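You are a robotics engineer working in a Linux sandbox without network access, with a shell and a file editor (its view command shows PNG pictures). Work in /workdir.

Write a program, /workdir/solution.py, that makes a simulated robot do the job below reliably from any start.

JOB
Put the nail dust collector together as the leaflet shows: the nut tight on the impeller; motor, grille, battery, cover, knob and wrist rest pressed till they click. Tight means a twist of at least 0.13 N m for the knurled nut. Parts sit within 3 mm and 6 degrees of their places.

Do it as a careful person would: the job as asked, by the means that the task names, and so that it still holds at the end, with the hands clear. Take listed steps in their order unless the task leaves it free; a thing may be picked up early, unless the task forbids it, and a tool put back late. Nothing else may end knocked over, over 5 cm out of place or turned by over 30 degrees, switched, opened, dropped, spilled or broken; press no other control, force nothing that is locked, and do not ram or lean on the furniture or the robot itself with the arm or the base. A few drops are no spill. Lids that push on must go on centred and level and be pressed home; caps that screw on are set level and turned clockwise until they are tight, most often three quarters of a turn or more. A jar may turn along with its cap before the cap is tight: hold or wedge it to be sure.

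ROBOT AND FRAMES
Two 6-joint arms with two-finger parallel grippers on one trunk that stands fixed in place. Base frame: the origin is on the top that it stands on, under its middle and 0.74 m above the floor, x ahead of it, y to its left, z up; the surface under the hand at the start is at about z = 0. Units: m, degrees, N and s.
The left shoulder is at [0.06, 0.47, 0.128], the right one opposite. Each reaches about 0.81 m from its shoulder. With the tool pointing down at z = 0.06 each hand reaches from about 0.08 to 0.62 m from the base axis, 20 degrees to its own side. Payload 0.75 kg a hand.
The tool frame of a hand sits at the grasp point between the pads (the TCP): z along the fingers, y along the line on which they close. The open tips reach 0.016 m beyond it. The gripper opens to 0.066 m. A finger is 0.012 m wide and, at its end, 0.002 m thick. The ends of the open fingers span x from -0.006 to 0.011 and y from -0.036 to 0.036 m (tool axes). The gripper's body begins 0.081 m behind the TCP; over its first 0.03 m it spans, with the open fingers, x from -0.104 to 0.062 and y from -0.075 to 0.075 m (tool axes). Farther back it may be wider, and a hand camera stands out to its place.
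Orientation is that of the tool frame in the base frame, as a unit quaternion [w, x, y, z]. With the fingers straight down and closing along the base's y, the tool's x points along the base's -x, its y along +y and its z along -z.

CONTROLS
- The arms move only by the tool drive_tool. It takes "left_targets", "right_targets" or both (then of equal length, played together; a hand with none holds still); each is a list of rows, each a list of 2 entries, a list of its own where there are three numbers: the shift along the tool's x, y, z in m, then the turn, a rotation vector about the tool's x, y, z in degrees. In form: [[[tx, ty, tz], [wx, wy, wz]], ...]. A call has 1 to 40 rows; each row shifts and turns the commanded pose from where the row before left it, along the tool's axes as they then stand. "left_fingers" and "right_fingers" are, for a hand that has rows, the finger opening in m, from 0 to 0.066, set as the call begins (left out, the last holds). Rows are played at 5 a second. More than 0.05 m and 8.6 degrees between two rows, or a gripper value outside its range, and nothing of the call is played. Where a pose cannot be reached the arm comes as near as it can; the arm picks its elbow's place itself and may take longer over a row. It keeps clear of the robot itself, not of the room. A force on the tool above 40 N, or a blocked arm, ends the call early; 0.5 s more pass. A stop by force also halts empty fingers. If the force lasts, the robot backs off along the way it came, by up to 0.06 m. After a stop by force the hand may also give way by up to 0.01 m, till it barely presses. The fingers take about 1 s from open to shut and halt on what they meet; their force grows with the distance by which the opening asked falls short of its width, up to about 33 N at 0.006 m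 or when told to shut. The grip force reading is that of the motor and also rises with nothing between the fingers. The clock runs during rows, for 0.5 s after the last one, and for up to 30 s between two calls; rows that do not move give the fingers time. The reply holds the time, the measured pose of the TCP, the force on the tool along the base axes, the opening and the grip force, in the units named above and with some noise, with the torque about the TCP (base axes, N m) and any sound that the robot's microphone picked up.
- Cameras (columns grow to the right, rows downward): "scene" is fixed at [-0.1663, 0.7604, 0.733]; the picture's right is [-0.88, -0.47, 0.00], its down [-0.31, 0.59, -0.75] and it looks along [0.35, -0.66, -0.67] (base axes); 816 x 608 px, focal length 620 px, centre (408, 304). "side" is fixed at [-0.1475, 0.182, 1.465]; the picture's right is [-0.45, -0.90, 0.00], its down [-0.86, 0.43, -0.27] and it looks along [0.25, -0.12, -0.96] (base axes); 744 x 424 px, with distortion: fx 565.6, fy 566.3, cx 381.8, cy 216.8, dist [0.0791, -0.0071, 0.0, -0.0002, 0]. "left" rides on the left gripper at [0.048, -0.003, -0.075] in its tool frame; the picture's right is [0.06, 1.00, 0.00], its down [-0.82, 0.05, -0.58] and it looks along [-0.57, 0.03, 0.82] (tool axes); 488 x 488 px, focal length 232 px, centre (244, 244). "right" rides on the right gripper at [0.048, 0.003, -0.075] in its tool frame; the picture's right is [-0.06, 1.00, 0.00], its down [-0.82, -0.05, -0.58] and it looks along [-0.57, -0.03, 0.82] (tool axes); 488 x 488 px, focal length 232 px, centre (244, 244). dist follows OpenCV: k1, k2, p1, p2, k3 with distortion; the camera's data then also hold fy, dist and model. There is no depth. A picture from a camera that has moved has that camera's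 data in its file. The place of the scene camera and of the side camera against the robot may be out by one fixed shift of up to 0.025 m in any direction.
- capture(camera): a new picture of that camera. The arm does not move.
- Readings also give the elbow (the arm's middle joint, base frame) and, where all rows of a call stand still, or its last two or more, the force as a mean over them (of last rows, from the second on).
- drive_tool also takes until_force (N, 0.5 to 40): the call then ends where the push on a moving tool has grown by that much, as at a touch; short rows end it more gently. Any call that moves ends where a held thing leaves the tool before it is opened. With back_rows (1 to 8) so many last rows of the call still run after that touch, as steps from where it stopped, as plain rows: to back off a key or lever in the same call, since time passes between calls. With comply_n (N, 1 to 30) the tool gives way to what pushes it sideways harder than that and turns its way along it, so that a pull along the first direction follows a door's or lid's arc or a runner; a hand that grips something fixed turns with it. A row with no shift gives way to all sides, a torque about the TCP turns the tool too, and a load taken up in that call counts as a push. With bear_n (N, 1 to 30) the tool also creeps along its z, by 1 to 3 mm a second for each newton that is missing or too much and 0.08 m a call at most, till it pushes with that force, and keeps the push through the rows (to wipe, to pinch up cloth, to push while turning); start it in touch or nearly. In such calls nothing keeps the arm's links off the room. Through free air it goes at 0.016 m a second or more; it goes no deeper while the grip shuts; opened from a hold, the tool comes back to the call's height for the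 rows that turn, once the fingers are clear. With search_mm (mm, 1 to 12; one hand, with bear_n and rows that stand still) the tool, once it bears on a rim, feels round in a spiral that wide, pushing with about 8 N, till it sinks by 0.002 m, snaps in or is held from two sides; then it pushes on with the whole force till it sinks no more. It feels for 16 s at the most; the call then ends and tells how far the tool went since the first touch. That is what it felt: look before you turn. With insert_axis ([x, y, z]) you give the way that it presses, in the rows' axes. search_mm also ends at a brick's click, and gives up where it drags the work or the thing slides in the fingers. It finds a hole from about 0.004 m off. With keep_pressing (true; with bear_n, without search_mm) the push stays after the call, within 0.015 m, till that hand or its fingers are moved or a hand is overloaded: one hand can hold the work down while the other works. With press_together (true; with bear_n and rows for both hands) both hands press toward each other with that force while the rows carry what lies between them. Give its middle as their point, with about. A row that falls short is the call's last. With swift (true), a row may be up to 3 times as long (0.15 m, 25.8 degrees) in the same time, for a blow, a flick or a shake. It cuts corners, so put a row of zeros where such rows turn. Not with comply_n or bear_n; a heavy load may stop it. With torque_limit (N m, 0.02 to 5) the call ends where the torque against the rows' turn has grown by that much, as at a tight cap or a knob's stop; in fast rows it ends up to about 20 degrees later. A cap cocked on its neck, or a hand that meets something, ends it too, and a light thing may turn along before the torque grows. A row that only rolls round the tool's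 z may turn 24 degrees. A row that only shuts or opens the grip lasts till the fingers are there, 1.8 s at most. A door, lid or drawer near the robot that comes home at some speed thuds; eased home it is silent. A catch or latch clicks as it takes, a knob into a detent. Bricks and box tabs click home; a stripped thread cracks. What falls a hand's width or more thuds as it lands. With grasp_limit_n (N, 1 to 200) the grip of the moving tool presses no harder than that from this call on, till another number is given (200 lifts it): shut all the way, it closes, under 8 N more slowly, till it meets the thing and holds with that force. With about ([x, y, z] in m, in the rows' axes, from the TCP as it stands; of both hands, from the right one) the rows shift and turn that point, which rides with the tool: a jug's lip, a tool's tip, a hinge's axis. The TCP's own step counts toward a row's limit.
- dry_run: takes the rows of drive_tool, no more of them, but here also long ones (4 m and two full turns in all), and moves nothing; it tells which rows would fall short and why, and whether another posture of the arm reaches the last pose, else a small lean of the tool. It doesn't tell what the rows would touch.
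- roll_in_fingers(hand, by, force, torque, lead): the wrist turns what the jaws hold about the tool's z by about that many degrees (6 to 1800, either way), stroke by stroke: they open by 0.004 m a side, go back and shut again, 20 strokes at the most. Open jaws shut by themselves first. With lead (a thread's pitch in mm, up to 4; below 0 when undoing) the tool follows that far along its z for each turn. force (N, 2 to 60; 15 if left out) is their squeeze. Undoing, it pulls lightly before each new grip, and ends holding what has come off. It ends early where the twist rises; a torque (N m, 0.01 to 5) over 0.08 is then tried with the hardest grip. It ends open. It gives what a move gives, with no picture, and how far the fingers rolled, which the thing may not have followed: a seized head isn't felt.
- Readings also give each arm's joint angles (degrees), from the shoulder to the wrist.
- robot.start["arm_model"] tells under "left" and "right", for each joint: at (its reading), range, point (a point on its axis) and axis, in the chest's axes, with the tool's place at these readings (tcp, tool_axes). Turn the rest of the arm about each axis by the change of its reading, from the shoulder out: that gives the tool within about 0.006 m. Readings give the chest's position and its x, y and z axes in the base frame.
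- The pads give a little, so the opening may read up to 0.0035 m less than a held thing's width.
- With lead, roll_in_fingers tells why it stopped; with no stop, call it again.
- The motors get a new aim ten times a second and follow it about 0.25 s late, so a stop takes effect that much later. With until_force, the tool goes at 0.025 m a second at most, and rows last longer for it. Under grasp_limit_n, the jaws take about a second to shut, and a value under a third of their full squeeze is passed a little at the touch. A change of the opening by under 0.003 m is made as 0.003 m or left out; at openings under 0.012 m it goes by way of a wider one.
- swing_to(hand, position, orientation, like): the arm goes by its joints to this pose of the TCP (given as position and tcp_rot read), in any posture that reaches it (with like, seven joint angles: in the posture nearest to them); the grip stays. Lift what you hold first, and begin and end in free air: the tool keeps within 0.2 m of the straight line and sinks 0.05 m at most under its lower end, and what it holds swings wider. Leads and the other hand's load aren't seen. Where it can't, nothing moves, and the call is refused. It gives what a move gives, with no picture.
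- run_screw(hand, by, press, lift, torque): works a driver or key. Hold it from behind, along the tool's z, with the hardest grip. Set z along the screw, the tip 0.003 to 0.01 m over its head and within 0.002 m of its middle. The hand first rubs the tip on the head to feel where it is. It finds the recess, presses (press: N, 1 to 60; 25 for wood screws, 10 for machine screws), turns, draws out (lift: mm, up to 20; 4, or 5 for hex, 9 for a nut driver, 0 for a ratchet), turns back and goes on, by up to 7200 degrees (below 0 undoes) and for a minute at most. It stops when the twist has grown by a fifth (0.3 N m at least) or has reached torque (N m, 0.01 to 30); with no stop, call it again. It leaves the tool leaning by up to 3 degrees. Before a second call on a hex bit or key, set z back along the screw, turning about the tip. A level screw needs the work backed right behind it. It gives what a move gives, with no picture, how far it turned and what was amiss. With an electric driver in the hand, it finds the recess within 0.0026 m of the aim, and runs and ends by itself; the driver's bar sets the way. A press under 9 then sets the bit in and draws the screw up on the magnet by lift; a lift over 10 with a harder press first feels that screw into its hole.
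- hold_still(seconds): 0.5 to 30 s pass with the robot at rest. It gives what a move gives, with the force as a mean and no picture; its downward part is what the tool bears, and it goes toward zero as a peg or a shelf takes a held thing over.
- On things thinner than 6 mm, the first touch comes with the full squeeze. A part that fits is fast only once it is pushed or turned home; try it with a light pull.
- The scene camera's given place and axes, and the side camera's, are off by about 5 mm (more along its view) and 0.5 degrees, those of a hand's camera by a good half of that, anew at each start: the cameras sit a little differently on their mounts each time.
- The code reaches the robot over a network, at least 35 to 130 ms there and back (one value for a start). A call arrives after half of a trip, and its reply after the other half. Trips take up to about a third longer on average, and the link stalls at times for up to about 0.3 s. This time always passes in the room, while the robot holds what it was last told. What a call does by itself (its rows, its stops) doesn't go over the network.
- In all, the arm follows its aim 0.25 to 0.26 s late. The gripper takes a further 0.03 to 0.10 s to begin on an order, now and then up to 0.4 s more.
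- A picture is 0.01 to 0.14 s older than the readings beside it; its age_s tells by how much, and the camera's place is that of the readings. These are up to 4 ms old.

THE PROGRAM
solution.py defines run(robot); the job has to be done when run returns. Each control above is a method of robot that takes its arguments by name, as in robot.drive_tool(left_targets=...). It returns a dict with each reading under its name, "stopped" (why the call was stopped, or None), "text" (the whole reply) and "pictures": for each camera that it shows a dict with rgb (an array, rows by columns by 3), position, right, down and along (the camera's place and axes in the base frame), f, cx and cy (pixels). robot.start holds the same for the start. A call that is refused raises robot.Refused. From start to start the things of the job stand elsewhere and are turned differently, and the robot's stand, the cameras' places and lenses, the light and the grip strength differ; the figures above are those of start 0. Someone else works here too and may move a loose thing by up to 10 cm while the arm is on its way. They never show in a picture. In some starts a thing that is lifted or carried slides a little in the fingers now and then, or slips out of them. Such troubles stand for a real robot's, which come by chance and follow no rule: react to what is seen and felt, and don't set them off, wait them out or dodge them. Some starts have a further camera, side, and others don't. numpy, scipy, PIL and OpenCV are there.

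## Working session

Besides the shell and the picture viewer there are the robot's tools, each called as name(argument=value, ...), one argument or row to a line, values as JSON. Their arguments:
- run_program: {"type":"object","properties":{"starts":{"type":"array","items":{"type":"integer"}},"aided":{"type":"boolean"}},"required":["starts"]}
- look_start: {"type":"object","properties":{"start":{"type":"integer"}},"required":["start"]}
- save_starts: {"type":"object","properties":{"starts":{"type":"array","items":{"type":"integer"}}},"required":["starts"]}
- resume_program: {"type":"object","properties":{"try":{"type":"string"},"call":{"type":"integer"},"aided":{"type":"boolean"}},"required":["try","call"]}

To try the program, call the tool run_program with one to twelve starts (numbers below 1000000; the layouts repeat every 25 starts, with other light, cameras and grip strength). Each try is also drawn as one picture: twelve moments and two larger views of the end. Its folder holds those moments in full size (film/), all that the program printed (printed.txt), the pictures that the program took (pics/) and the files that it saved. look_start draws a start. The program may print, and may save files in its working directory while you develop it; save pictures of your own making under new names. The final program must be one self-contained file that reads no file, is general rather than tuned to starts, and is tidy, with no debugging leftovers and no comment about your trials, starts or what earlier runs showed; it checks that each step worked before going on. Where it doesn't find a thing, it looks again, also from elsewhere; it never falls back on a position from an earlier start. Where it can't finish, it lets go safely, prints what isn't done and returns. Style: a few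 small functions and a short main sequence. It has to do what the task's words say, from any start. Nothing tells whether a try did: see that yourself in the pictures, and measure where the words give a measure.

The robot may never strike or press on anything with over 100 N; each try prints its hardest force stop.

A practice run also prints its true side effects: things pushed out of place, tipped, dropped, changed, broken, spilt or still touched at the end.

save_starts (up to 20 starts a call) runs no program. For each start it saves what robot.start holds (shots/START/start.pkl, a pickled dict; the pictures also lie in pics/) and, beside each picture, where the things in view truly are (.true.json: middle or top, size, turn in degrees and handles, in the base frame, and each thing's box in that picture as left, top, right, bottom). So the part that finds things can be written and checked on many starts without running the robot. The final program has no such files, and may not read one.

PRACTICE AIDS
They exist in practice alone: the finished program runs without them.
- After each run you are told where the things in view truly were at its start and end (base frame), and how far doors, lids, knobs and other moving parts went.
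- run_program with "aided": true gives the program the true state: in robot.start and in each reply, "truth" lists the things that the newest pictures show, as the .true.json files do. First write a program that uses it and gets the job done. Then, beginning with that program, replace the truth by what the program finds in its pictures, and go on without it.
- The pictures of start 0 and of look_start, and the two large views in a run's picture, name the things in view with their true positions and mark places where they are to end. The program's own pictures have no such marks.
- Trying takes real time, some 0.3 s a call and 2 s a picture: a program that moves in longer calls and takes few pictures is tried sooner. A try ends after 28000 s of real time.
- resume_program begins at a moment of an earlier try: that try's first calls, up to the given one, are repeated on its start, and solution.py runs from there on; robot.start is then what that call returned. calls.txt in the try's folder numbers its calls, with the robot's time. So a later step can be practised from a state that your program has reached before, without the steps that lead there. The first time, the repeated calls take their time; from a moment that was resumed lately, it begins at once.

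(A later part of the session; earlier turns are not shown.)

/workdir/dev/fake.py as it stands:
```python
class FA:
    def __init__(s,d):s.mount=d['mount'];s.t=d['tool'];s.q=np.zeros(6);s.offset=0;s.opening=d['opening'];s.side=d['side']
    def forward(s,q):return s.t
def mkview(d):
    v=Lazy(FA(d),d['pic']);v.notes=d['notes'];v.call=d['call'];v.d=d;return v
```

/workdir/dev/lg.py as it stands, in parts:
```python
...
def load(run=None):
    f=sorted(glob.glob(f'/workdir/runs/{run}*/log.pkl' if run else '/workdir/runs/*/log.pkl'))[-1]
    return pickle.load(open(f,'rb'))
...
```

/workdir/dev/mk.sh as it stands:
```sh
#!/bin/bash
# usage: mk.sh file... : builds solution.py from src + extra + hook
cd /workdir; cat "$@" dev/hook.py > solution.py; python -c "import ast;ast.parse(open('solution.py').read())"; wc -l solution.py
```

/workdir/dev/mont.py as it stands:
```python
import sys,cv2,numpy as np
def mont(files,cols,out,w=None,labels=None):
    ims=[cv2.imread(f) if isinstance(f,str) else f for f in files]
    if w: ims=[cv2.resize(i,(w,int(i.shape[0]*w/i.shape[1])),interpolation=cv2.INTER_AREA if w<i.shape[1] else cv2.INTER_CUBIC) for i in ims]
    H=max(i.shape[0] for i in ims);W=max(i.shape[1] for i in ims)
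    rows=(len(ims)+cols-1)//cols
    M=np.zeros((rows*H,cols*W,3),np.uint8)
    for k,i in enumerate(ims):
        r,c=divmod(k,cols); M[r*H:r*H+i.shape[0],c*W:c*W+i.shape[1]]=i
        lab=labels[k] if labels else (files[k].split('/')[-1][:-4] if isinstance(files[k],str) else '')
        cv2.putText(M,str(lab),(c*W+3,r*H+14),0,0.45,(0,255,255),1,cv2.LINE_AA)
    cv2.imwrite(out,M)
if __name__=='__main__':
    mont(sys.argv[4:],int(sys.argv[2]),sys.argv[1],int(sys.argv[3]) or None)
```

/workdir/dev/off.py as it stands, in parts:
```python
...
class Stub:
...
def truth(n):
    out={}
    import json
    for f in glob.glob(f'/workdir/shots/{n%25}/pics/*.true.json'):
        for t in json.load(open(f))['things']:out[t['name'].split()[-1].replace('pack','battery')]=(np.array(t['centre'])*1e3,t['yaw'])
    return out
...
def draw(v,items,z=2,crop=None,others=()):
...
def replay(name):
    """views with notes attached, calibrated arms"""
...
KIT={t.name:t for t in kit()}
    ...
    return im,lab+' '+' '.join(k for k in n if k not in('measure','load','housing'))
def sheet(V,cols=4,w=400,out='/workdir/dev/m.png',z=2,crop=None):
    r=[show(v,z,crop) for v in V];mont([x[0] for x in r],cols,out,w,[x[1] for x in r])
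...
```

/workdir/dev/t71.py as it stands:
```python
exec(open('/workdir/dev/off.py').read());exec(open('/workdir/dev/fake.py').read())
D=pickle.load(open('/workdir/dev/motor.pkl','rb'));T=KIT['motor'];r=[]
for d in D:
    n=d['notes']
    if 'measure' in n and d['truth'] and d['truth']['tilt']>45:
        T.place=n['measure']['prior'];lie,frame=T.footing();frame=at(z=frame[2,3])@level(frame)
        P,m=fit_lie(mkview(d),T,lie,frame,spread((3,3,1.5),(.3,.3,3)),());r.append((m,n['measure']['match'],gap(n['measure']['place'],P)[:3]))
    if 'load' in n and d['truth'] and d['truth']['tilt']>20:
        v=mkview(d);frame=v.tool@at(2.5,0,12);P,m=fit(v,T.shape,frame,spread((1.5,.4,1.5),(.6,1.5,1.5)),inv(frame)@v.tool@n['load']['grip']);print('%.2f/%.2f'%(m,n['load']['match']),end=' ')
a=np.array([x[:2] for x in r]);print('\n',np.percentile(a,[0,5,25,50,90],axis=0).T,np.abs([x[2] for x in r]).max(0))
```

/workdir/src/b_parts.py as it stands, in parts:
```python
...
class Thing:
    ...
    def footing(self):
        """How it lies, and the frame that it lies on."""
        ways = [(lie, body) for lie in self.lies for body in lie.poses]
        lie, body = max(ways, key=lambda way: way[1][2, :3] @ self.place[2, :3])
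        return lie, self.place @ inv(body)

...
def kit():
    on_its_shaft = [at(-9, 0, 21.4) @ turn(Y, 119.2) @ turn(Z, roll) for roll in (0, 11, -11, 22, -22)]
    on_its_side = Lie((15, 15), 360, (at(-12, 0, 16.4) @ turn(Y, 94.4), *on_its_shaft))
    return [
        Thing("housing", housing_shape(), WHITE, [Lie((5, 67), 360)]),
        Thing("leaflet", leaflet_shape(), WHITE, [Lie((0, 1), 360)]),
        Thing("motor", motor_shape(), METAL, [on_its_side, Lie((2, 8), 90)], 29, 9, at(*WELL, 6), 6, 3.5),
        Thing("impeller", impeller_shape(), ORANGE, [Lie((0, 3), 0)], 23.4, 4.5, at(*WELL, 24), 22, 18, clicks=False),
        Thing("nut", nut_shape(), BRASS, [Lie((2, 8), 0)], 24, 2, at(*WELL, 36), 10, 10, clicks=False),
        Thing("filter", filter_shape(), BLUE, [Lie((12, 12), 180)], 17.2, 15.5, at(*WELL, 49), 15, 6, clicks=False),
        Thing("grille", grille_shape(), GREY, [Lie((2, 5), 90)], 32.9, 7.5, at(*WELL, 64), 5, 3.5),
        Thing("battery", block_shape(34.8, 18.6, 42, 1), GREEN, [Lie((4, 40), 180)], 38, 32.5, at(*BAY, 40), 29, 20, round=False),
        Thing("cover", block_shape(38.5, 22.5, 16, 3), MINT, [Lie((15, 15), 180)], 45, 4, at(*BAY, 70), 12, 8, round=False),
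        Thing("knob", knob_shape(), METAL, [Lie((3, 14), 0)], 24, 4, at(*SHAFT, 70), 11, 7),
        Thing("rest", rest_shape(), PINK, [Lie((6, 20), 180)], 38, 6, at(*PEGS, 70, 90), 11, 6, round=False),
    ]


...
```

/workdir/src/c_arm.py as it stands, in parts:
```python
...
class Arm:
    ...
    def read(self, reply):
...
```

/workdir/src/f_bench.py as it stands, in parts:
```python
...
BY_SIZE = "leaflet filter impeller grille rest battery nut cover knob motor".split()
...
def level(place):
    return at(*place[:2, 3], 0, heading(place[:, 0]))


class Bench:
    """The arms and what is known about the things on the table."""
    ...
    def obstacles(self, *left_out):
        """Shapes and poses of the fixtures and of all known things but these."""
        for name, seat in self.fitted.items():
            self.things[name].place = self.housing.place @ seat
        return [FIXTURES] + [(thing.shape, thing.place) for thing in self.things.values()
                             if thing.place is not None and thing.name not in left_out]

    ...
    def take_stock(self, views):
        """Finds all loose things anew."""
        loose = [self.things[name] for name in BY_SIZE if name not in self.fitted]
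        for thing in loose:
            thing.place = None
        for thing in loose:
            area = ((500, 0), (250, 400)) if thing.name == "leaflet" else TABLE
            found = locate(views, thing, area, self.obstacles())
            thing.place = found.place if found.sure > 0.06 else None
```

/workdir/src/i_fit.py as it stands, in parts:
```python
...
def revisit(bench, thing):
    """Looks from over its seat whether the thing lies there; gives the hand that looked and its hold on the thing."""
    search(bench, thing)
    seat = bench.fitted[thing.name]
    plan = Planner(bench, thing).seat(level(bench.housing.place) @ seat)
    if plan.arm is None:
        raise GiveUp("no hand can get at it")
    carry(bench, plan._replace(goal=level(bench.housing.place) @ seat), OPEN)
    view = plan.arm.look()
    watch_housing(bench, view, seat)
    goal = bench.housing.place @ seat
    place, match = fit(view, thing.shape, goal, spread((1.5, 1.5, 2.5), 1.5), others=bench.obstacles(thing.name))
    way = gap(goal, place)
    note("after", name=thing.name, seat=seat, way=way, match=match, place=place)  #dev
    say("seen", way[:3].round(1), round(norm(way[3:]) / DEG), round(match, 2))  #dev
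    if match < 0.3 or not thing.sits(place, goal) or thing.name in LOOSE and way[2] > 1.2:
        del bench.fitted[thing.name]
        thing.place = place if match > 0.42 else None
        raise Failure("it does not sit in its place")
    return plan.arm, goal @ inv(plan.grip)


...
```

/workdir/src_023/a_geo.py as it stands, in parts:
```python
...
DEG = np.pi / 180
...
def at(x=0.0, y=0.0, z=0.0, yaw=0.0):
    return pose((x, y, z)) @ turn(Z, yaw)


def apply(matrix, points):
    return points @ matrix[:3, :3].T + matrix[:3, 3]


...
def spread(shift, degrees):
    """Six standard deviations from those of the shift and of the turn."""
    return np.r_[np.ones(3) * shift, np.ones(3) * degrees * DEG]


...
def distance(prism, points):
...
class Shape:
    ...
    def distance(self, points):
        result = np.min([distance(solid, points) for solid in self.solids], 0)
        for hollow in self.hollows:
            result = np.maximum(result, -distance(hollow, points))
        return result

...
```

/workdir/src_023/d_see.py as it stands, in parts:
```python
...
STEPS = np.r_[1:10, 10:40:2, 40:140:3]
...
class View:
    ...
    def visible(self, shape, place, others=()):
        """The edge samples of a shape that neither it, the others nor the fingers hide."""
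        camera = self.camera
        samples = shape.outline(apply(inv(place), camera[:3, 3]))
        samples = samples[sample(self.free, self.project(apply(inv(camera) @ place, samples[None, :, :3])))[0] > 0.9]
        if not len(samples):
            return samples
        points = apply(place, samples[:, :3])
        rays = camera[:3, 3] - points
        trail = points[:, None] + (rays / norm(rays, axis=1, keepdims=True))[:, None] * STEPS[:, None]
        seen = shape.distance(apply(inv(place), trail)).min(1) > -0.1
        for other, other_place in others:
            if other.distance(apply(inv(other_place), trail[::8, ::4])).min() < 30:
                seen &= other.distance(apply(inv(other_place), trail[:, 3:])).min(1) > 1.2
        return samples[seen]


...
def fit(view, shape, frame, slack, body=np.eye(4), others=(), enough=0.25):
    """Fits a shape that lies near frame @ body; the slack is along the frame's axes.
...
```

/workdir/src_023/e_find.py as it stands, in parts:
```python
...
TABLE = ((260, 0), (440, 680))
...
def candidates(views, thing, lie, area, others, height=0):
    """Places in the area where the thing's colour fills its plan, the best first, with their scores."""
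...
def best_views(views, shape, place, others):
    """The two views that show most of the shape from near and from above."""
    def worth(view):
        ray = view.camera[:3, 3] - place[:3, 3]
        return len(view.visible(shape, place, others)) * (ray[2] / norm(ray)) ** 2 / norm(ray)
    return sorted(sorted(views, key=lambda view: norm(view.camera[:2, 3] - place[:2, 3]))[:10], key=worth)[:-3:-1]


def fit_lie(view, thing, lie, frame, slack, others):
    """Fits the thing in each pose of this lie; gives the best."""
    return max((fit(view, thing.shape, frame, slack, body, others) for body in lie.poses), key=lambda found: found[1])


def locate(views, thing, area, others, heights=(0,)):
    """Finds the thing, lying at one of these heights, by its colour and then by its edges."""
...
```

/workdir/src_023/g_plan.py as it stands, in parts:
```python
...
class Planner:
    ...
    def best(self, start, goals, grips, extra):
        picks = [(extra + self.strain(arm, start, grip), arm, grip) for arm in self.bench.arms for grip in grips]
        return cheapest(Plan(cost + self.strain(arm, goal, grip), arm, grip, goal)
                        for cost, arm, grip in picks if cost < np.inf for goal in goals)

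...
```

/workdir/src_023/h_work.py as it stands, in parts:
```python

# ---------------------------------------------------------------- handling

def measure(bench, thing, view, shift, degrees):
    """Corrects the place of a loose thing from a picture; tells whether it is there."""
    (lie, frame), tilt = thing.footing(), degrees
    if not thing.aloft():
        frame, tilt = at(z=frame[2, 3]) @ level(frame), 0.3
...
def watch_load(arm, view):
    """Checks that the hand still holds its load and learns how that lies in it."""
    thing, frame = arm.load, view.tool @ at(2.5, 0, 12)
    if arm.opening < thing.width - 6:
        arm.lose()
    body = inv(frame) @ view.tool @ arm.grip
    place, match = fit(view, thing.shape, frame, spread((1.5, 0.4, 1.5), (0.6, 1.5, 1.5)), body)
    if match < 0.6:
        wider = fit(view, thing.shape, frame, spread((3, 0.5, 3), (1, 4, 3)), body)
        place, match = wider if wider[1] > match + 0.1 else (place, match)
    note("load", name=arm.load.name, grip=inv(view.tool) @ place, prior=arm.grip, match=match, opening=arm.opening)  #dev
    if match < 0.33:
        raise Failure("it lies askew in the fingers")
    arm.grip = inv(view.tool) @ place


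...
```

```bash
cd /workdir && sed -i "s/    if 'measure' in n and/    if d['run']=='021_start9':continue\n    if 'measure' in n and/; s/print('%.2f\/%.2f'%(m,n\['load'\]\['match'\]),end=' ')/pass/" dev/t71.py && python dev/t71.py; nproc; cat > dev/t72.py <<'E'
exec(open('/workdir/dev/off.py').read())
for run in sys.argv[1:]:
    L,arms,V=replay(run);r=Stub();r.start=L[0][2];b=Bench(r);b.arms=list(arms.values())
    M=pickle.load(open(f'/workdir/runs/{run}/marks.pkl','rb'))[1][0]
    for a,d in zip(b.arms,M['arms']):a.hue=d['hue']
    b.housing.place=M['places']['housing'];vs=[v for v in V if v.call<=M['call']];t0=time.process_time()
    for t in b.things.values():
        if t.name!='housing':t.place=None
    s=run
    for nm in BY_SIZE:
        t=b.things[nm];f=locate(vs,t,((500,0),(250,400)) if nm=='leaflet' else TABLE,b.obstacles());t.place=f.place if f.sure>.06 else None
        o=M['places'][nm];s+=f' {nm[:3]} {f.match:.2f}/{f.sure:.2f}'+('' if o is not None and t.place is not None and norm((o-t.place)[:3,3])<4 else f' DIFF {None if o is None or t.place is None else (o-t.place)[:3,3].round()}')
    print(s,round(time.process_time()-t0))
E
(python dev/t72.py 023_start{1,2,3,6} 022_start{4,5} & python dev/t72.py 023_start{7,8,13,14} 022_start{9,11}; wait)
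```

```text
 [[0.   0.06 0.13 0.45 0.6 ]
 [0.   0.11 0.17 0.47 0.57]] [15.96  8.64  7.71]
2
023_start1 lea 0.93/0.39 fil 0.95/0.67 imp 0.84/0.64 gri 0.70/0.33 res 0.66/0.35 bat 0.77/0.23 nut 0.78/0.56 cov 0.78/0.29 kno 0.78/0.46 mot 0.67/0.29 41
023_start2 lea 0.86/0.39 fil 0.96/0.69 imp 0.85/0.65 gri 0.62/0.30 res 0.73/0.41 bat 0.80/0.30 nut 0.82/0.63 cov 0.87/0.39 kno 0.72/0.43 mot 0.61/0.20 40
023_start3 lea 0.97/0.48 fil 0.97/0.79 imp 0.86/0.62 gri 0.82/0.48 res 0.78/0.49 bat 0.86/0.41 nut 0.89/0.58 cov 0.76/0.26 kno 0.75/0.43 mot 0.65/0.27 38
023_start6 lea 0.90/0.54 fil 0.89/0.59 imp 0.78/0.53 gri 0.64/0.31 res 0.74/0.49 bat 0.70/0.32 nut 0.79/0.60 cov 0.78/0.22 kno 0.77/0.43 mot 0.53/0.17 DIFF [-1. -4. -7.] 42
022_start4 lea 0.99/0.45 fil 0.94/0.62 imp 0.87/0.66 gri 0.73/0.35 res 0.83/0.55 bat 0.60/0.19 nut 0.75/0.35 cov 0.86/0.36 kno 0.59/0.19 mot 0.56/0.20 45
022_start5 lea 0.99/0.67 fil 0.93/0.68 imp 0.78/0.54 gri 0.61/0.29 res 0.68/0.38 bat 0.77/0.39 nut 0.83/0.63 cov 0.88/0.33 kno 0.76/0.35 mot 0.65/0.26 45
023_start7 lea 0.97/0.43 fil 0.90/0.43 imp 0.77/0.48 gri 0.88/0.55 res 0.82/0.55 bat 0.71/0.31 nut 0.82/0.61 cov 0.98/0.45 kno 0.78/0.43 mot 0.65/0.22 38
023_start8 lea 0.84/0.38 fil 0.98/0.58 imp 0.85/0.65 gri 0.80/0.50 res 0.81/0.54 bat 0.70/0.30 nut 0.89/0.66 cov 0.73/0.26 kno 0.73/0.40 mot 0.59/0.19 42
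023_start13 lea 0.96/0.53 fil 0.94/0.63 imp 0.80/0.57 gri 0.59/0.25 res 0.72/0.41 bat 0.64/0.23 nut 0.65/0.35 cov 0.97/0.46 kno 0.71/0.36 mot 0.57/0.23 41
023_start14 lea 1.00/0.51 fil 0.96/0.65 imp 0.87/0.68 gri 0.72/0.38 res 0.62/0.34 bat 0.62/0.22 nut 0.79/0.54 cov 0.85/0.33 kno 0.73/0.37 mot 0.57/0.18 43
022_start9 lea 0.99/0.50 fil 0.94/0.70 imp 0.89/0.72 gri 0.70/0.34 res 0.77/0.53 DIFF [-2. -1.  7.] bat 0.76/0.37 nut 0.72/0.39 cov 0.80/0.26 kno 0.66/0.34 mot 0.53/0.17 44
022_start11 lea 0.97/0.53 fil 0.98/0.59 imp 0.82/0.61 gri 0.70/0.38 res 0.75/0.44 DIFF [ 1. -6. -2.] bat 0.47/0.07 nut 0.84/0.57 cov 0.81/0.30 kno 0.76/0.35 mot 0.54/0.18 44<string>:770: RuntimeWarning: invalid value encountered in divide
<string>:770: RuntimeWarning: invalid value encountered in divide
```

```bash
cd /workdir && cat src/[a-y]_*.py | sed -n 768,771p; cat > dev/t71.py <<'E'
exec(open('/workdir/dev/off.py').read());exec(open('/workdir/dev/fake.py').read())
D=pickle.load(open('/workdir/dev/motor.pkl','rb'));T=KIT['motor'];last=None
for d in D:
    n=d['notes']
    if d['run']=='021_start9':continue
    if 'measure' in n and d['truth'] and d['truth']['tilt']>45:
        if d['run']!=last:print('\n',d['run'],d['truth']['tilt'],end=': ');T.place=n['measure']['prior']
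        last=d['run'];lie,frame=T.footing();frame=at(z=frame[2,3])@level(frame)
        P,m=fit_lie(mkview(d),T,lie,frame,spread((3,3,1.5),(.3,.3,3)),());print('%.2f/%.2f t%.0f z%.1f'%(m,n['measure']['match'],np.arccos(P[2,2])/DEG,P[2,3]),end=' | ')
        if m>.42:T.place=P
E
python dev/t71.py
```

```text
    plan = np.all([outer < 0] + [distance(blank, points) > 0 for blank in thing.shape.blanks], 0)
    ring = (outer > 1.5) & (outer < 10)
    return np.float32(plan / plan.sum()), np.float32(ring / ring.sum())


 021_start3 95: 0.49/0.61 t94 z15.1 | 0.45/0.52 t94 z15.5 | 0.52/0.50 t94 z16.9 | 
 021_start4 95: 0.48/0.54 t94 z15.6 | 0.47/0.50 t94 z16.8 | 0.52/0.58 t94 z17.2 | 
 021_start5 95: 0.60/0.56 t94 z15.6 | 0.60/0.59 t94 z15.6 | 0.52/0.47 t94 z15.8 | 
 021_start7 95: 0.59/0.57 t94 z16.1 | 0.03/0.02 t119 z23.6 | 0.01/0.00 t119 z21.1 | 0.17/0.18 t94 z17.0 | 0.17/0.11 t94 z17.2 | 0.00/0.16 t94 z16.1 | 0.18/0.17 t94 z18.3 | 0.15/0.11 t94 z17.3 | 0.00/0.17 t94 z16.1 | 0.12/0.17 t94 z15.3 | 0.17/0.14 t94 z16.8 | 0.11/0.13 t119 z18.2 | 0.05/0.14 t94 z15.7 | 0.17/0.14 t94 z16.7 | 0.16/0.15 t94 z16.2 | 0.17/0.15 t119 z20.3 | 0.17/0.16 t94 z16.3 | 0.00/0.10 t94 z16.1 | 0.14/0.11 t94 z17.0 | 0.15/0.16 t94 z15.2 | 0.18/0.14 t94 z17.2 | 0.00/0.14 t119 z21.1 | 0.00/0.19 t119 z21.2 | 0.00/0.35 t94 z16.2 | 0.16/0.14 t94 z16.6 | 0.00/0.27 t94 z16.1 | 0.11/0.18 t119 z19.4 | 0.19/0.11 t119 z21.7 | 0.00/0.22 t94 z16.1 | 0.00/0.10 t94 z16.1 | 0.00/0.28 t94 z16.4 | 0.16/0.15 t94 z15.6 | 0.17/0.18 t119 z18.2 | 0.00/0.27 t94 z16.1 | 0.13/0.17 t119 z19.9 | 0.16/0.17 t119 z20.7 | 0.16/0.12 t94 z17.1 | 
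 022_start11 95: 0.41/0.49 t94 z15.1 | 0.45/0.51 t94 z15.8 | 0.43/0.47 t95 z18.2 | 
 022_start3 95: 0.50/0.57 t94 z15.6 | 0.49/0.48 t94 z15.8 | 0.53/0.46 t94 z17.1 | 
 022_start4 95: 0.52/0.57 t94 z15.0 | 0.44/0.51 t94 z16.2 | 0.54/0.55 t94 z17.3 | 
 022_start5 95: 0.57/0.61 t94 z16.0 | 0.63/0.58 t94 z16.2 | 0.50/0.52 t94 z16.4 | 
 022_start7 95: 0.55/0.53 t94 z16.4 | 0.59/0.49 t95 z17.1 | 0.59/0.45 t95 z17.3 | 
 022_start9 95: 0.51/0.56 t94 z14.7 | 0.50/0.51 t94 z15.5 | 0.60/0.55 t95 z15.7 | 
 023_start1 95: 0.50/0.59 t94 z15.1 | 0.56/0.52 t94 z15.7 | 0.65/0.49 t94 z16.0 | 
 023_start13 95: 0.45/0.48 t94 z14.6 | 0.39/0.46 t95 z13.9 | 0.43/0.46 t95 z16.2 | 
 023_start14 95: 0.70/0.67 t95 z15.2 | 0.59/0.60 t95 z15.2 | 0.55/0.53 t94 z15.7 | 
 023_start2 95: 0.47/0.54 t94 z15.2 | 0.51/0.45 t94 z15.9 | 0.51/0.41 t94 z15.9 | 0.41/0.50 t94 z15.3 | 0.38/0.49 t95 z14.9 | 0.42/0.52 t94 z16.7 | 
 023_start3 95: 0.52/0.57 t94 z15.4 | 0.47/0.52 t94 z15.8 | 0.54/0.51 t94 z17.3 | 
 023_start6 95: 0.48/0.50 t94 z15.5 | 0.54/0.52 t94 z16.0 | 0.54/0.53 t94 z16.2 | 
 023_start7 95: 0.58/0.56 t94 z15.8 | 0.61/0.48 t95 z17.0 | 0.61/0.43 t94 z17.4 | 
 023_start8 95: 0.54/0.56 t94 z15.8 | 0.57/0.54 t94 z15.8 | 0.59/0.44 t95 z15.5 | 
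```

```bash
cd /workdir && sed -i 's/Lie((2, 8), 90)\], 29/Lie((2, 7), 90)], 29/' src/b_parts.py && sed -i 's/match > 0.42/match > SEEN/g' src/h_work.py src/i_fit.py && sed -i 's/if match < 0.33:/if match < SEEN:/' src/h_work.py && sed -i 's/if match < 0.3 or not thing.sits/if match < SEEN or not thing.sits/' src/i_fit.py && python - <<'E'
p='/workdir/src/h_work.py';s=open(p).read()
s=s.replace('''handling

def measure''','''handling

SEEN = 0.33  # the match from which a fitted shape is taken for the thing


def measure''')
open(p,'w').write(s)
E
cat > dev/t73.py <<'E'
exec(open('/workdir/dev/off.py').read())
run,nm=sys.argv[1:3]
L,arms,V=replay(run);r=Stub();r.start=L[0][2];b=Bench(r);b.arms=list(arms.values())
M=pickle.load(open(f'/workdir/runs/{run}/marks.pkl','rb'))[1][0]
for a,d in zip(b.arms,M['arms']):a.hue=d['hue']
for k,t in b.things.items():t.place=M['places'][k]
vs=[v for v in V if v.call<=M['call']];t=b.things[nm];oth=b.obstacles(nm);ims=[];lab=[];lie=t.lies[0]
print(t.place[:3,3],truth(int(run.split('start')[1]))[nm])
for frame,score in itertools.islice(candidates(vs,t,lie,TABLE,oth),3):
    for v in best_views(vs,t.shape,frame@lie.poses[0],oth):
        P,m=fit_lie(v,t,lie,frame,spread((4,4,2),(.5,.5,5)),oth);ims.append(draw(v,[(t.shape,P)],4,45,oth));lab.append('%d s%.2f m%.2f'%(v.call,score,m));print(P[:3,3],np.arccos(P[2,2])/DEG)
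mont(ims,3,'/workdir/dev/m.png',450,lab)
E
python dev/t73.py 022_start11 battery
```

```text
[  66.9  -218.61   -2.6 ] (array([  76., -223.,   21.]), 72.0)
[  66.6  -221.96   -1.1 ] 0.04487673840306045
[  66.9  -218.61   -2.6 ] 0.3156317937841395
[  71.83 -232.72   -0.08] 0.028917625632392467
[  72.5  -232.29    0.04] 0.010070678869185997
[  60.31 -224.72   -0.28] 0.09253388398973926
[  53.36 -228.69    0.09] 0.04384491508713669
```

View /workdir/dev/m.png

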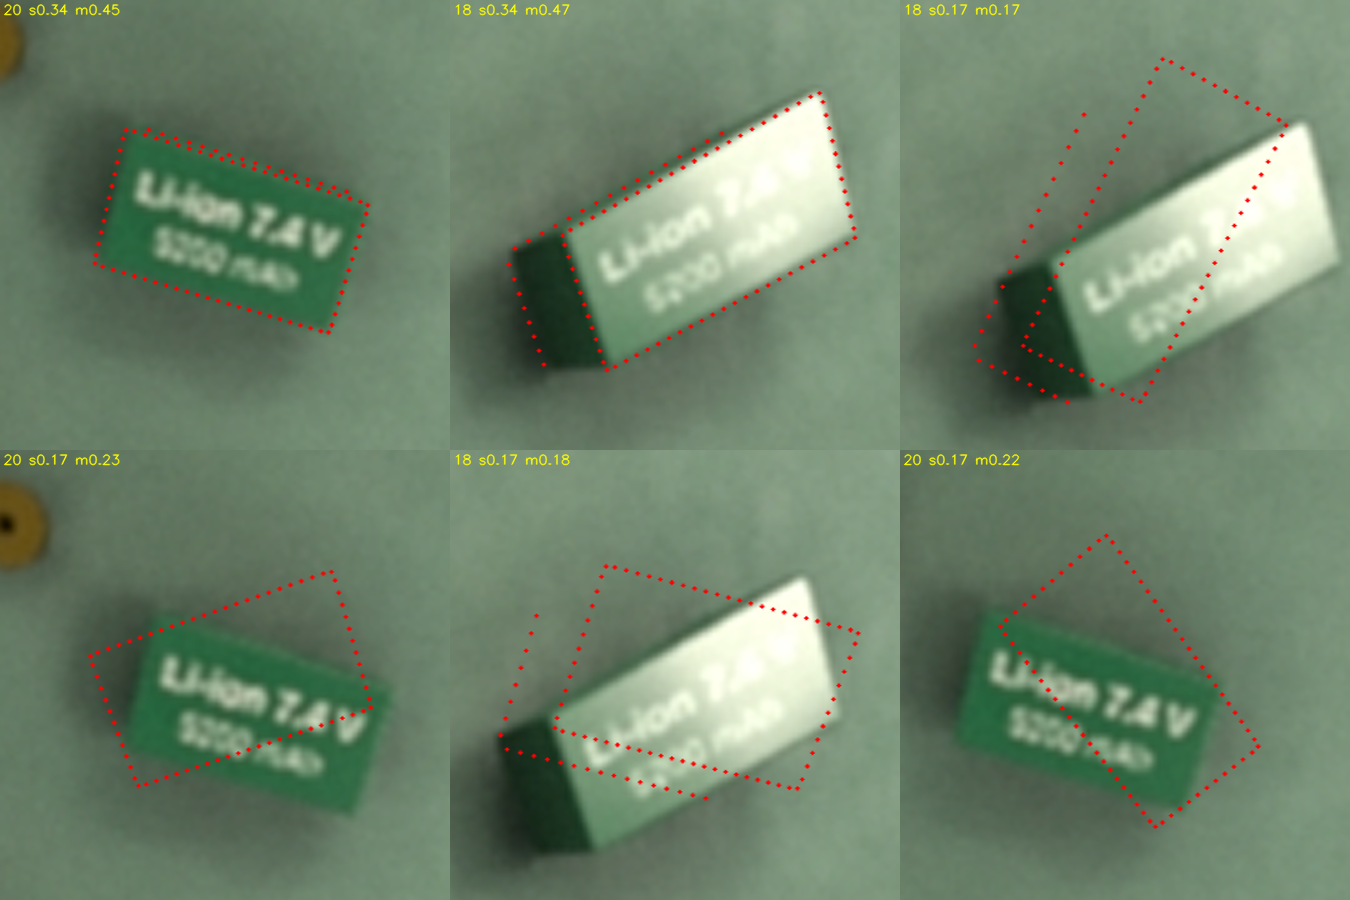

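```bash
cd /workdir && sed -i 's/found.sure > 0.06/found.sure > 0.04/' src/f_bench.py && dev/mk.sh src/[a-i]*.py && python dev/names.py solution.py | head; python dev/t72.py 023_start6 2>&1 | tail -2
```

```text
1568 solution.py
unused local .0 in genexpr
unused local corners in leaflet_shape
unused local .0 in genexpr
unused local inner in filter_shape
unused local bar in filter_shape
unused local .0 in genexpr
unused local .0 in genexpr
unused local self in ramp
unused local start in straight
unused local step in dip
023_start6 lea 0.90/0.54 fil 0.89/0.59 imp 0.78/0.53 gri 0.64/0.31 res 0.74/0.49 bat 0.70/0.32 nut 0.79/0.60 cov 0.78/0.22 kno 0.77/0.43 mot 0.53/0.17 DIFF [-1. -4. -7.] 25
```

```bash
cd /workdir && python dev/names.py solution.py | grep -v "unused local"; python dev/t73.py 023_start6 motor
```

```text
unused globals ['os']
unused methods ['__getattr__']
long lines [1505, 1562, 1563, 1565, 1566]
[ 170.64 -105.6    15.55] (array([ 153., -117.,   15.]), -127.0)
[ 169.46 -107.51   16.14] 94.48943417692176
[ 171.17 -101.82   22.16] 119.00437578614273
[ 165.21 -117.64   22.71] 119.36105478862896
[ 168.21 -126.35   20.74] 119.18440028325585
[ 153.66 -120.42   20.74] 119.20218335913788
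[ 167.28 -109.81   19.89] 119.19975720949161
```

View /workdir/dev/m.png

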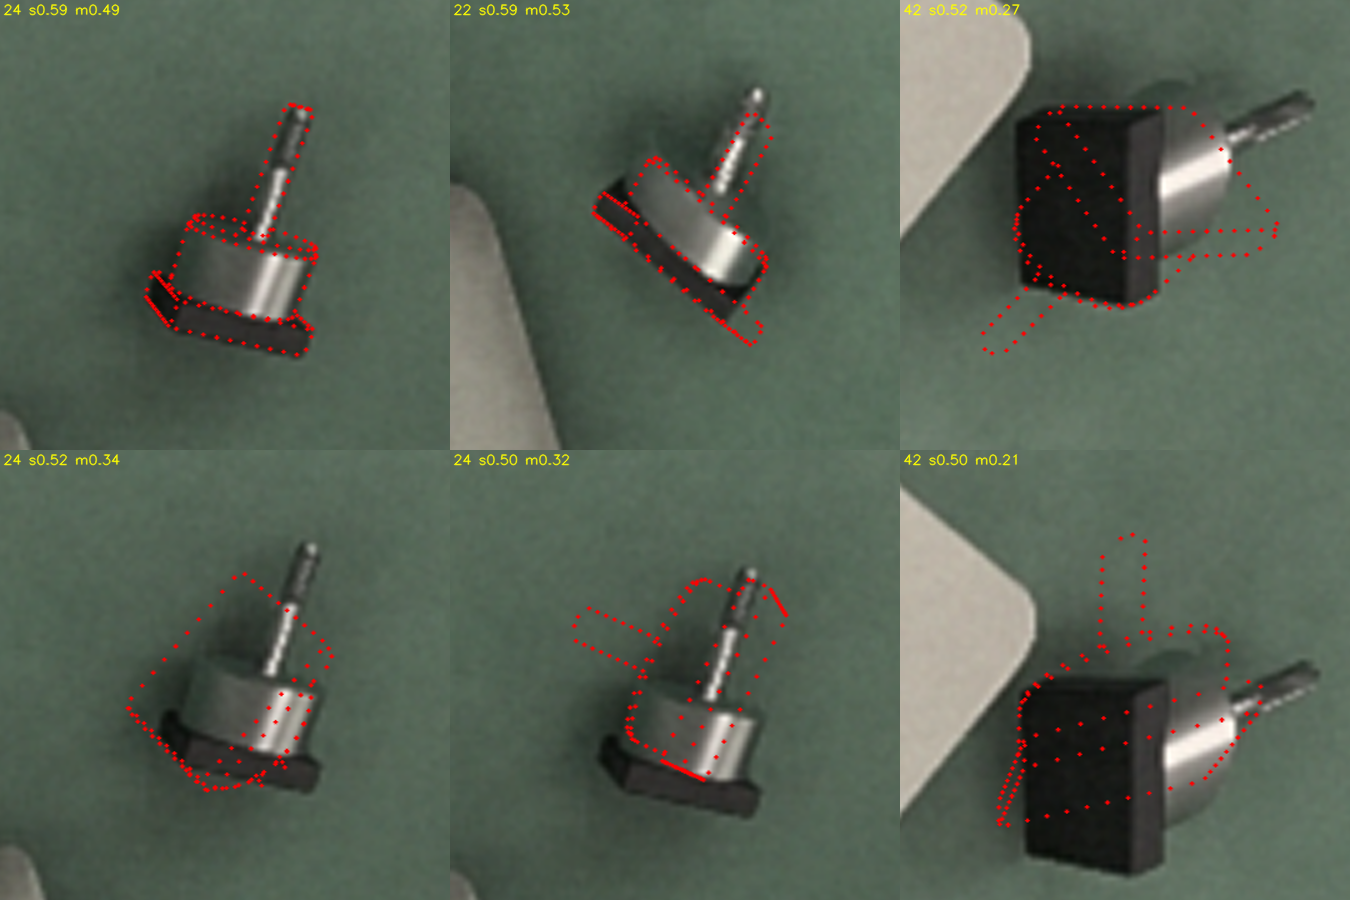

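```bash
cd /workdir && python - <<'E'
def sub(p,*pairs):
    p='/workdir/src/'+p;s=open(p).read()
    for a,b in pairs:
        assert s.count(a)==1,(p,a,s.count(a));s=s.replace(a,b)
    open(p,'w').write(s)
sub('d_see.py',
('''        """The edge samples of a shape that neither it, the others nor the fingers hide."""
''','''        """The edge samples of a shape that are not seen end-on and that neither it, the others nor the fingers hide."""
'''),
('''        trail = points[:, None] + (rays / norm(rays, axis=1, keepdims=True))[:, None] * STEPS[:, None]
        seen = shape.distance(apply(inv(place), trail)).min(1) > -0.1
''','''        rays /= norm(rays, axis=1, keepdims=True)
        trail = points[:, None] + rays[:, None] * STEPS[:, None]
        seen = shape.distance(apply(inv(place), trail)).min(1) > -0.1
        seen &= np.abs((rays @ place[:3, :3] * samples[:, 3:]).sum(1)) < 0.92
'''))
sub('e_find.py',
('''    """Fits the thing in each pose of this lie; gives the best."""
    return max((fit(view, thing.shape, frame, slack, body, others) for body in lie.poses), key=lambda found: found[1])
''','''    """Fits the thing in each pose of this lie; gives the usual one unless another is clearly better."""
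    fits = [fit(view, thing.shape, frame, slack, body, others) for body in lie.poses]
    return max(fits, key=lambda found: found[1] + 0.07 * (found is fits[0]))
'''))
sub('h_work.py',("SEEN = 0.33","SEEN = 0.35"))
E
python dev/t71.py | grep -v 021_start7; (python dev/t72.py 023_start{1,2,3,6} 022_start{4,5} & python dev/t72.py 023_start{7,8,13,14} 022_start{9,11}; wait); (python dev/t70.py motor battery cover| grep err & python dev/t70.py knob nut grille | grep err; wait)
```

```text
 021_start3 95: 0.46/0.61 t94 z14.7 | 0.53/0.52 t95 z12.8 | 0.52/0.50 t94 z16.0 | 
 021_start4 95: 0.48/0.54 t94 z16.1 | 0.46/0.50 t94 z16.6 | 0.55/0.58 t94 z17.2 | 
 021_start5 95: 0.60/0.56 t94 z15.6 | 0.60/0.59 t94 z15.6 | 0.53/0.47 t94 z15.8 | 
 022_start11 95: 0.42/0.49 t94 z14.5 | 0.48/0.51 t94 z15.7 | 0.41/0.47 t94 z14.7 | 
 022_start3 95: 0.48/0.57 t94 z15.7 | 0.48/0.48 t94 z15.3 | 0.55/0.46 t94 z17.0 | 
 022_start4 95: 0.51/0.57 t94 z15.4 | 0.41/0.51 t94 z15.6 | 0.56/0.55 t94 z17.2 | 
 022_start5 95: 0.57/0.61 t94 z16.0 | 0.63/0.58 t94 z16.2 | 0.54/0.52 t94 z16.4 | 
 022_start7 95: 0.55/0.53 t94 z16.4 | 0.59/0.49 t95 z17.1 | 0.59/0.45 t95 z17.3 | 
 022_start9 95: 0.51/0.56 t94 z14.7 | 0.50/0.51 t94 z15.5 | 0.60/0.55 t95 z15.7 | 
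 023_start1 95: 0.50/0.59 t94 z15.1 | 0.56/0.52 t94 z15.7 | 0.65/0.49 t94 z16.0 | 
 023_start13 95: 0.44/0.48 t94 z15.0 | 0.38/0.46 t94 z14.6 | 0.41/0.46 t94 z16.1 | 
 023_start14 95: 0.61/0.67 t95 z15.2 | 0.50/0.60 t95 z14.8 | 0.55/0.53 t94 z15.7 | 
 023_start2 95: 0.47/0.54 t94 z15.2 | 0.51/0.45 t94 z15.9 | 0.51/0.41 t94 z15.9 | 0.41/0.50 t94 z15.3 | 0.37/0.49 t94 z15.1 | 0.44/0.52 t94 z16.6 | 
 023_start3 95: 0.52/0.57 t94 z15.0 | 0.47/0.52 t94 z14.6 | 0.57/0.51 t94 z17.0 | 
 023_start6 95: 0.48/0.50 t94 z15.5 | 0.54/0.52 t94 z16.0 | 0.54/0.53 t94 z16.2 | 
 023_start7 95: 0.58/0.56 t94 z15.8 | 0.61/0.48 t95 z17.0 | 0.61/0.43 t94 z17.4 | 
 023_start8 95: 0.54/0.56 t94 z15.8 | 0.57/0.54 t94 z15.8 | 0.59/0.44 t95 z15.5 | 
023_start1 lea 0.93/0.39 fil 0.95/0.67 imp 0.84/0.64 gri 0.70/0.33 res 0.66/0.35 bat 0.77/0.23 nut 0.78/0.56 cov 0.78/0.29 kno 0.89/0.60 mot 0.67/0.28 25
023_start2 lea 0.86/0.39 fil 0.96/0.69 imp 0.85/0.65 gri 0.62/0.30 res 0.75/0.42 bat 0.80/0.30 nut 0.82/0.63 cov 0.87/0.39 kno 0.76/0.47 mot 0.64/0.22 25
023_start3 lea 0.97/0.48 fil 0.97/0.79 imp 0.86/0.62 gri 0.82/0.48 res 0.78/0.49 bat 0.86/0.41 nut 0.89/0.58 cov 0.76/0.26 kno 0.79/0.48 mot 0.62/0.25 24
023_start6 lea 0.90/0.54 fil 0.89/0.59 imp 0.78/0.53 gri 0.64/0.31 res 0.73/0.48 bat 0.70/0.32 nut 0.79/0.60 cov 0.78/0.22 kno 0.79/0.46 mot 0.66/0.26 23
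022_start4 lea 0.99/0.45 fil 0.94/0.62 imp 0.87/0.66 gri 0.73/0.35 res 0.86/0.59 bat 0.60/0.19 nut 0.75/0.35 cov 0.86/0.36 kno 0.59/0.19 mot 0.59/0.22 24
022_start5 lea 0.99/0.67 fil 0.93/0.68 imp 0.78/0.54 gri 0.61/0.29 res 0.68/0.38 bat 0.77/0.39 nut 0.83/0.63 cov 0.88/0.33 kno 0.76/0.35 mot 0.59/0.21 25
023_start7 lea 0.97/0.43 fil 0.90/0.43 imp 0.77/0.48 gri 0.88/0.55 res 0.81/0.54 DIFF [ 4.  1. -1.] bat 0.71/0.31 nut 0.82/0.61 cov 0.98/0.45 kno 0.74/0.39 mot 0.65/0.22 24
023_start8 lea 0.84/0.38 fil 0.98/0.58 imp 0.85/0.65 gri 0.80/0.50 res 0.81/0.54 bat 0.70/0.30 nut 0.89/0.66 cov 0.73/0.26 kno 0.79/0.46 mot 0.61/0.20 25
023_start13 lea 0.96/0.53 fil 0.94/0.63 imp 0.80/0.57 gri 0.59/0.25 res 0.72/0.41 bat 0.64/0.23 nut 0.65/0.35 cov 0.97/0.46 kno 0.84/0.50 mot 0.61/0.26 26
023_start14 lea 1.00/0.51 fil 0.96/0.65 imp 0.87/0.68 gri 0.72/0.38 res 0.62/0.34 bat 0.62/0.22 nut 0.79/0.54 cov 0.85/0.33 kno 0.73/0.37 mot 0.60/0.20 24
022_start9 lea 0.99/0.50 fil 0.94/0.70 imp 0.89/0.72 gri 0.70/0.34 res 0.66/0.39 bat 0.76/0.37 nut 0.72/0.39 cov 0.80/0.26 kno 0.75/0.43 mot 0.54/0.18 24
022_start11 lea 0.97/0.53 fil 0.98/0.59 imp 0.82/0.61 gri 0.70/0.38 res 0.76/0.45 DIFF [ 1. -6. -2.] bat 0.47/0.07 nut 0.84/0.57 cov 0.81/0.30 kno 0.76/0.35 mot 0.55/0.20 24
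motor err(tool x,y,z) mean [-0.18  0.09 -0.68] sd [0.64 0.34 0.96] housing match new/old [0.66 0.69 0.76 0.56 0.6  0.67] 
battery err(tool x,y,z) mean [ 0.62 -0.16 -0.4 ] sd [1.04 0.47 0.45] housing match new/old [0.92 0.96 0.98 0.93 0.96 0.98] 
cover err(tool x,y,z) mean [ 0.3  -0.06 -0.35] sd [0.63 0.41 0.37] housing match new/old [0.91 0.93 0.98 0.92 0.94 0.98] 
knob err(tool x,y,z) mean [-0.26 -0.03 -0.1 ] sd [0.76 0.89 0.53] housing match new/old [0.77 0.8  0.92 0.77 0.81 0.92] 
nut err(tool x,y,z) mean [-0.71  0.15 -2.29] sd [0.44 0.25 0.43] housing match new/old [0.78 0.81 0.83 0.69 0.71 0.77] 
grille err(tool x,y,z) mean [ 0.46 -0.05 -0.49] sd [0.73 0.64 0.69] housing match new/old [0.76 0.8  0.97 0.76 0.81 0.97] 
```

```bash
cd /workdir && dev/mk.sh src/[a-i]*.py && wc -l src/*.py solution.py && python3 dev/names.py solution.py | head -20 && ls runs | tail -12
```

```text
1571 solution.py
   135 src/a_geo.py
   140 src/b_parts.py
   260 src/c_arm.py
   177 src/d_see.py
   117 src/e_find.py
   181 src/f_bench.py
   122 src/g_plan.py
   149 src/h_work.py
   256 src/i_fit.py
  1571 solution.py
  3108 total
unused local .0 in genexpr
unused local corners in leaflet_shape
unused local .0 in genexpr
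unused local inner in filter_shape
unused local bar in filter_shape
unused local .0 in genexpr
unused local .0 in genexpr
unused local self in ramp
unused local start in straight
unused local step in dip
unused local step in nudge
unused local self in profile
unused local .0 in genexpr
unused local .0 in genexpr
unused local .0 in genexpr
unused local .0 in genexpr
unused local .0 in genexpr
unused local view in fit_lie
unused local thing in fit_lie
unused local frame in fit_lie
022_start4
022_start5
022_start7
022_start9
023_start1
023_start13
023_start14
023_start2
023_start3
023_start6
023_start7
023_start8
```

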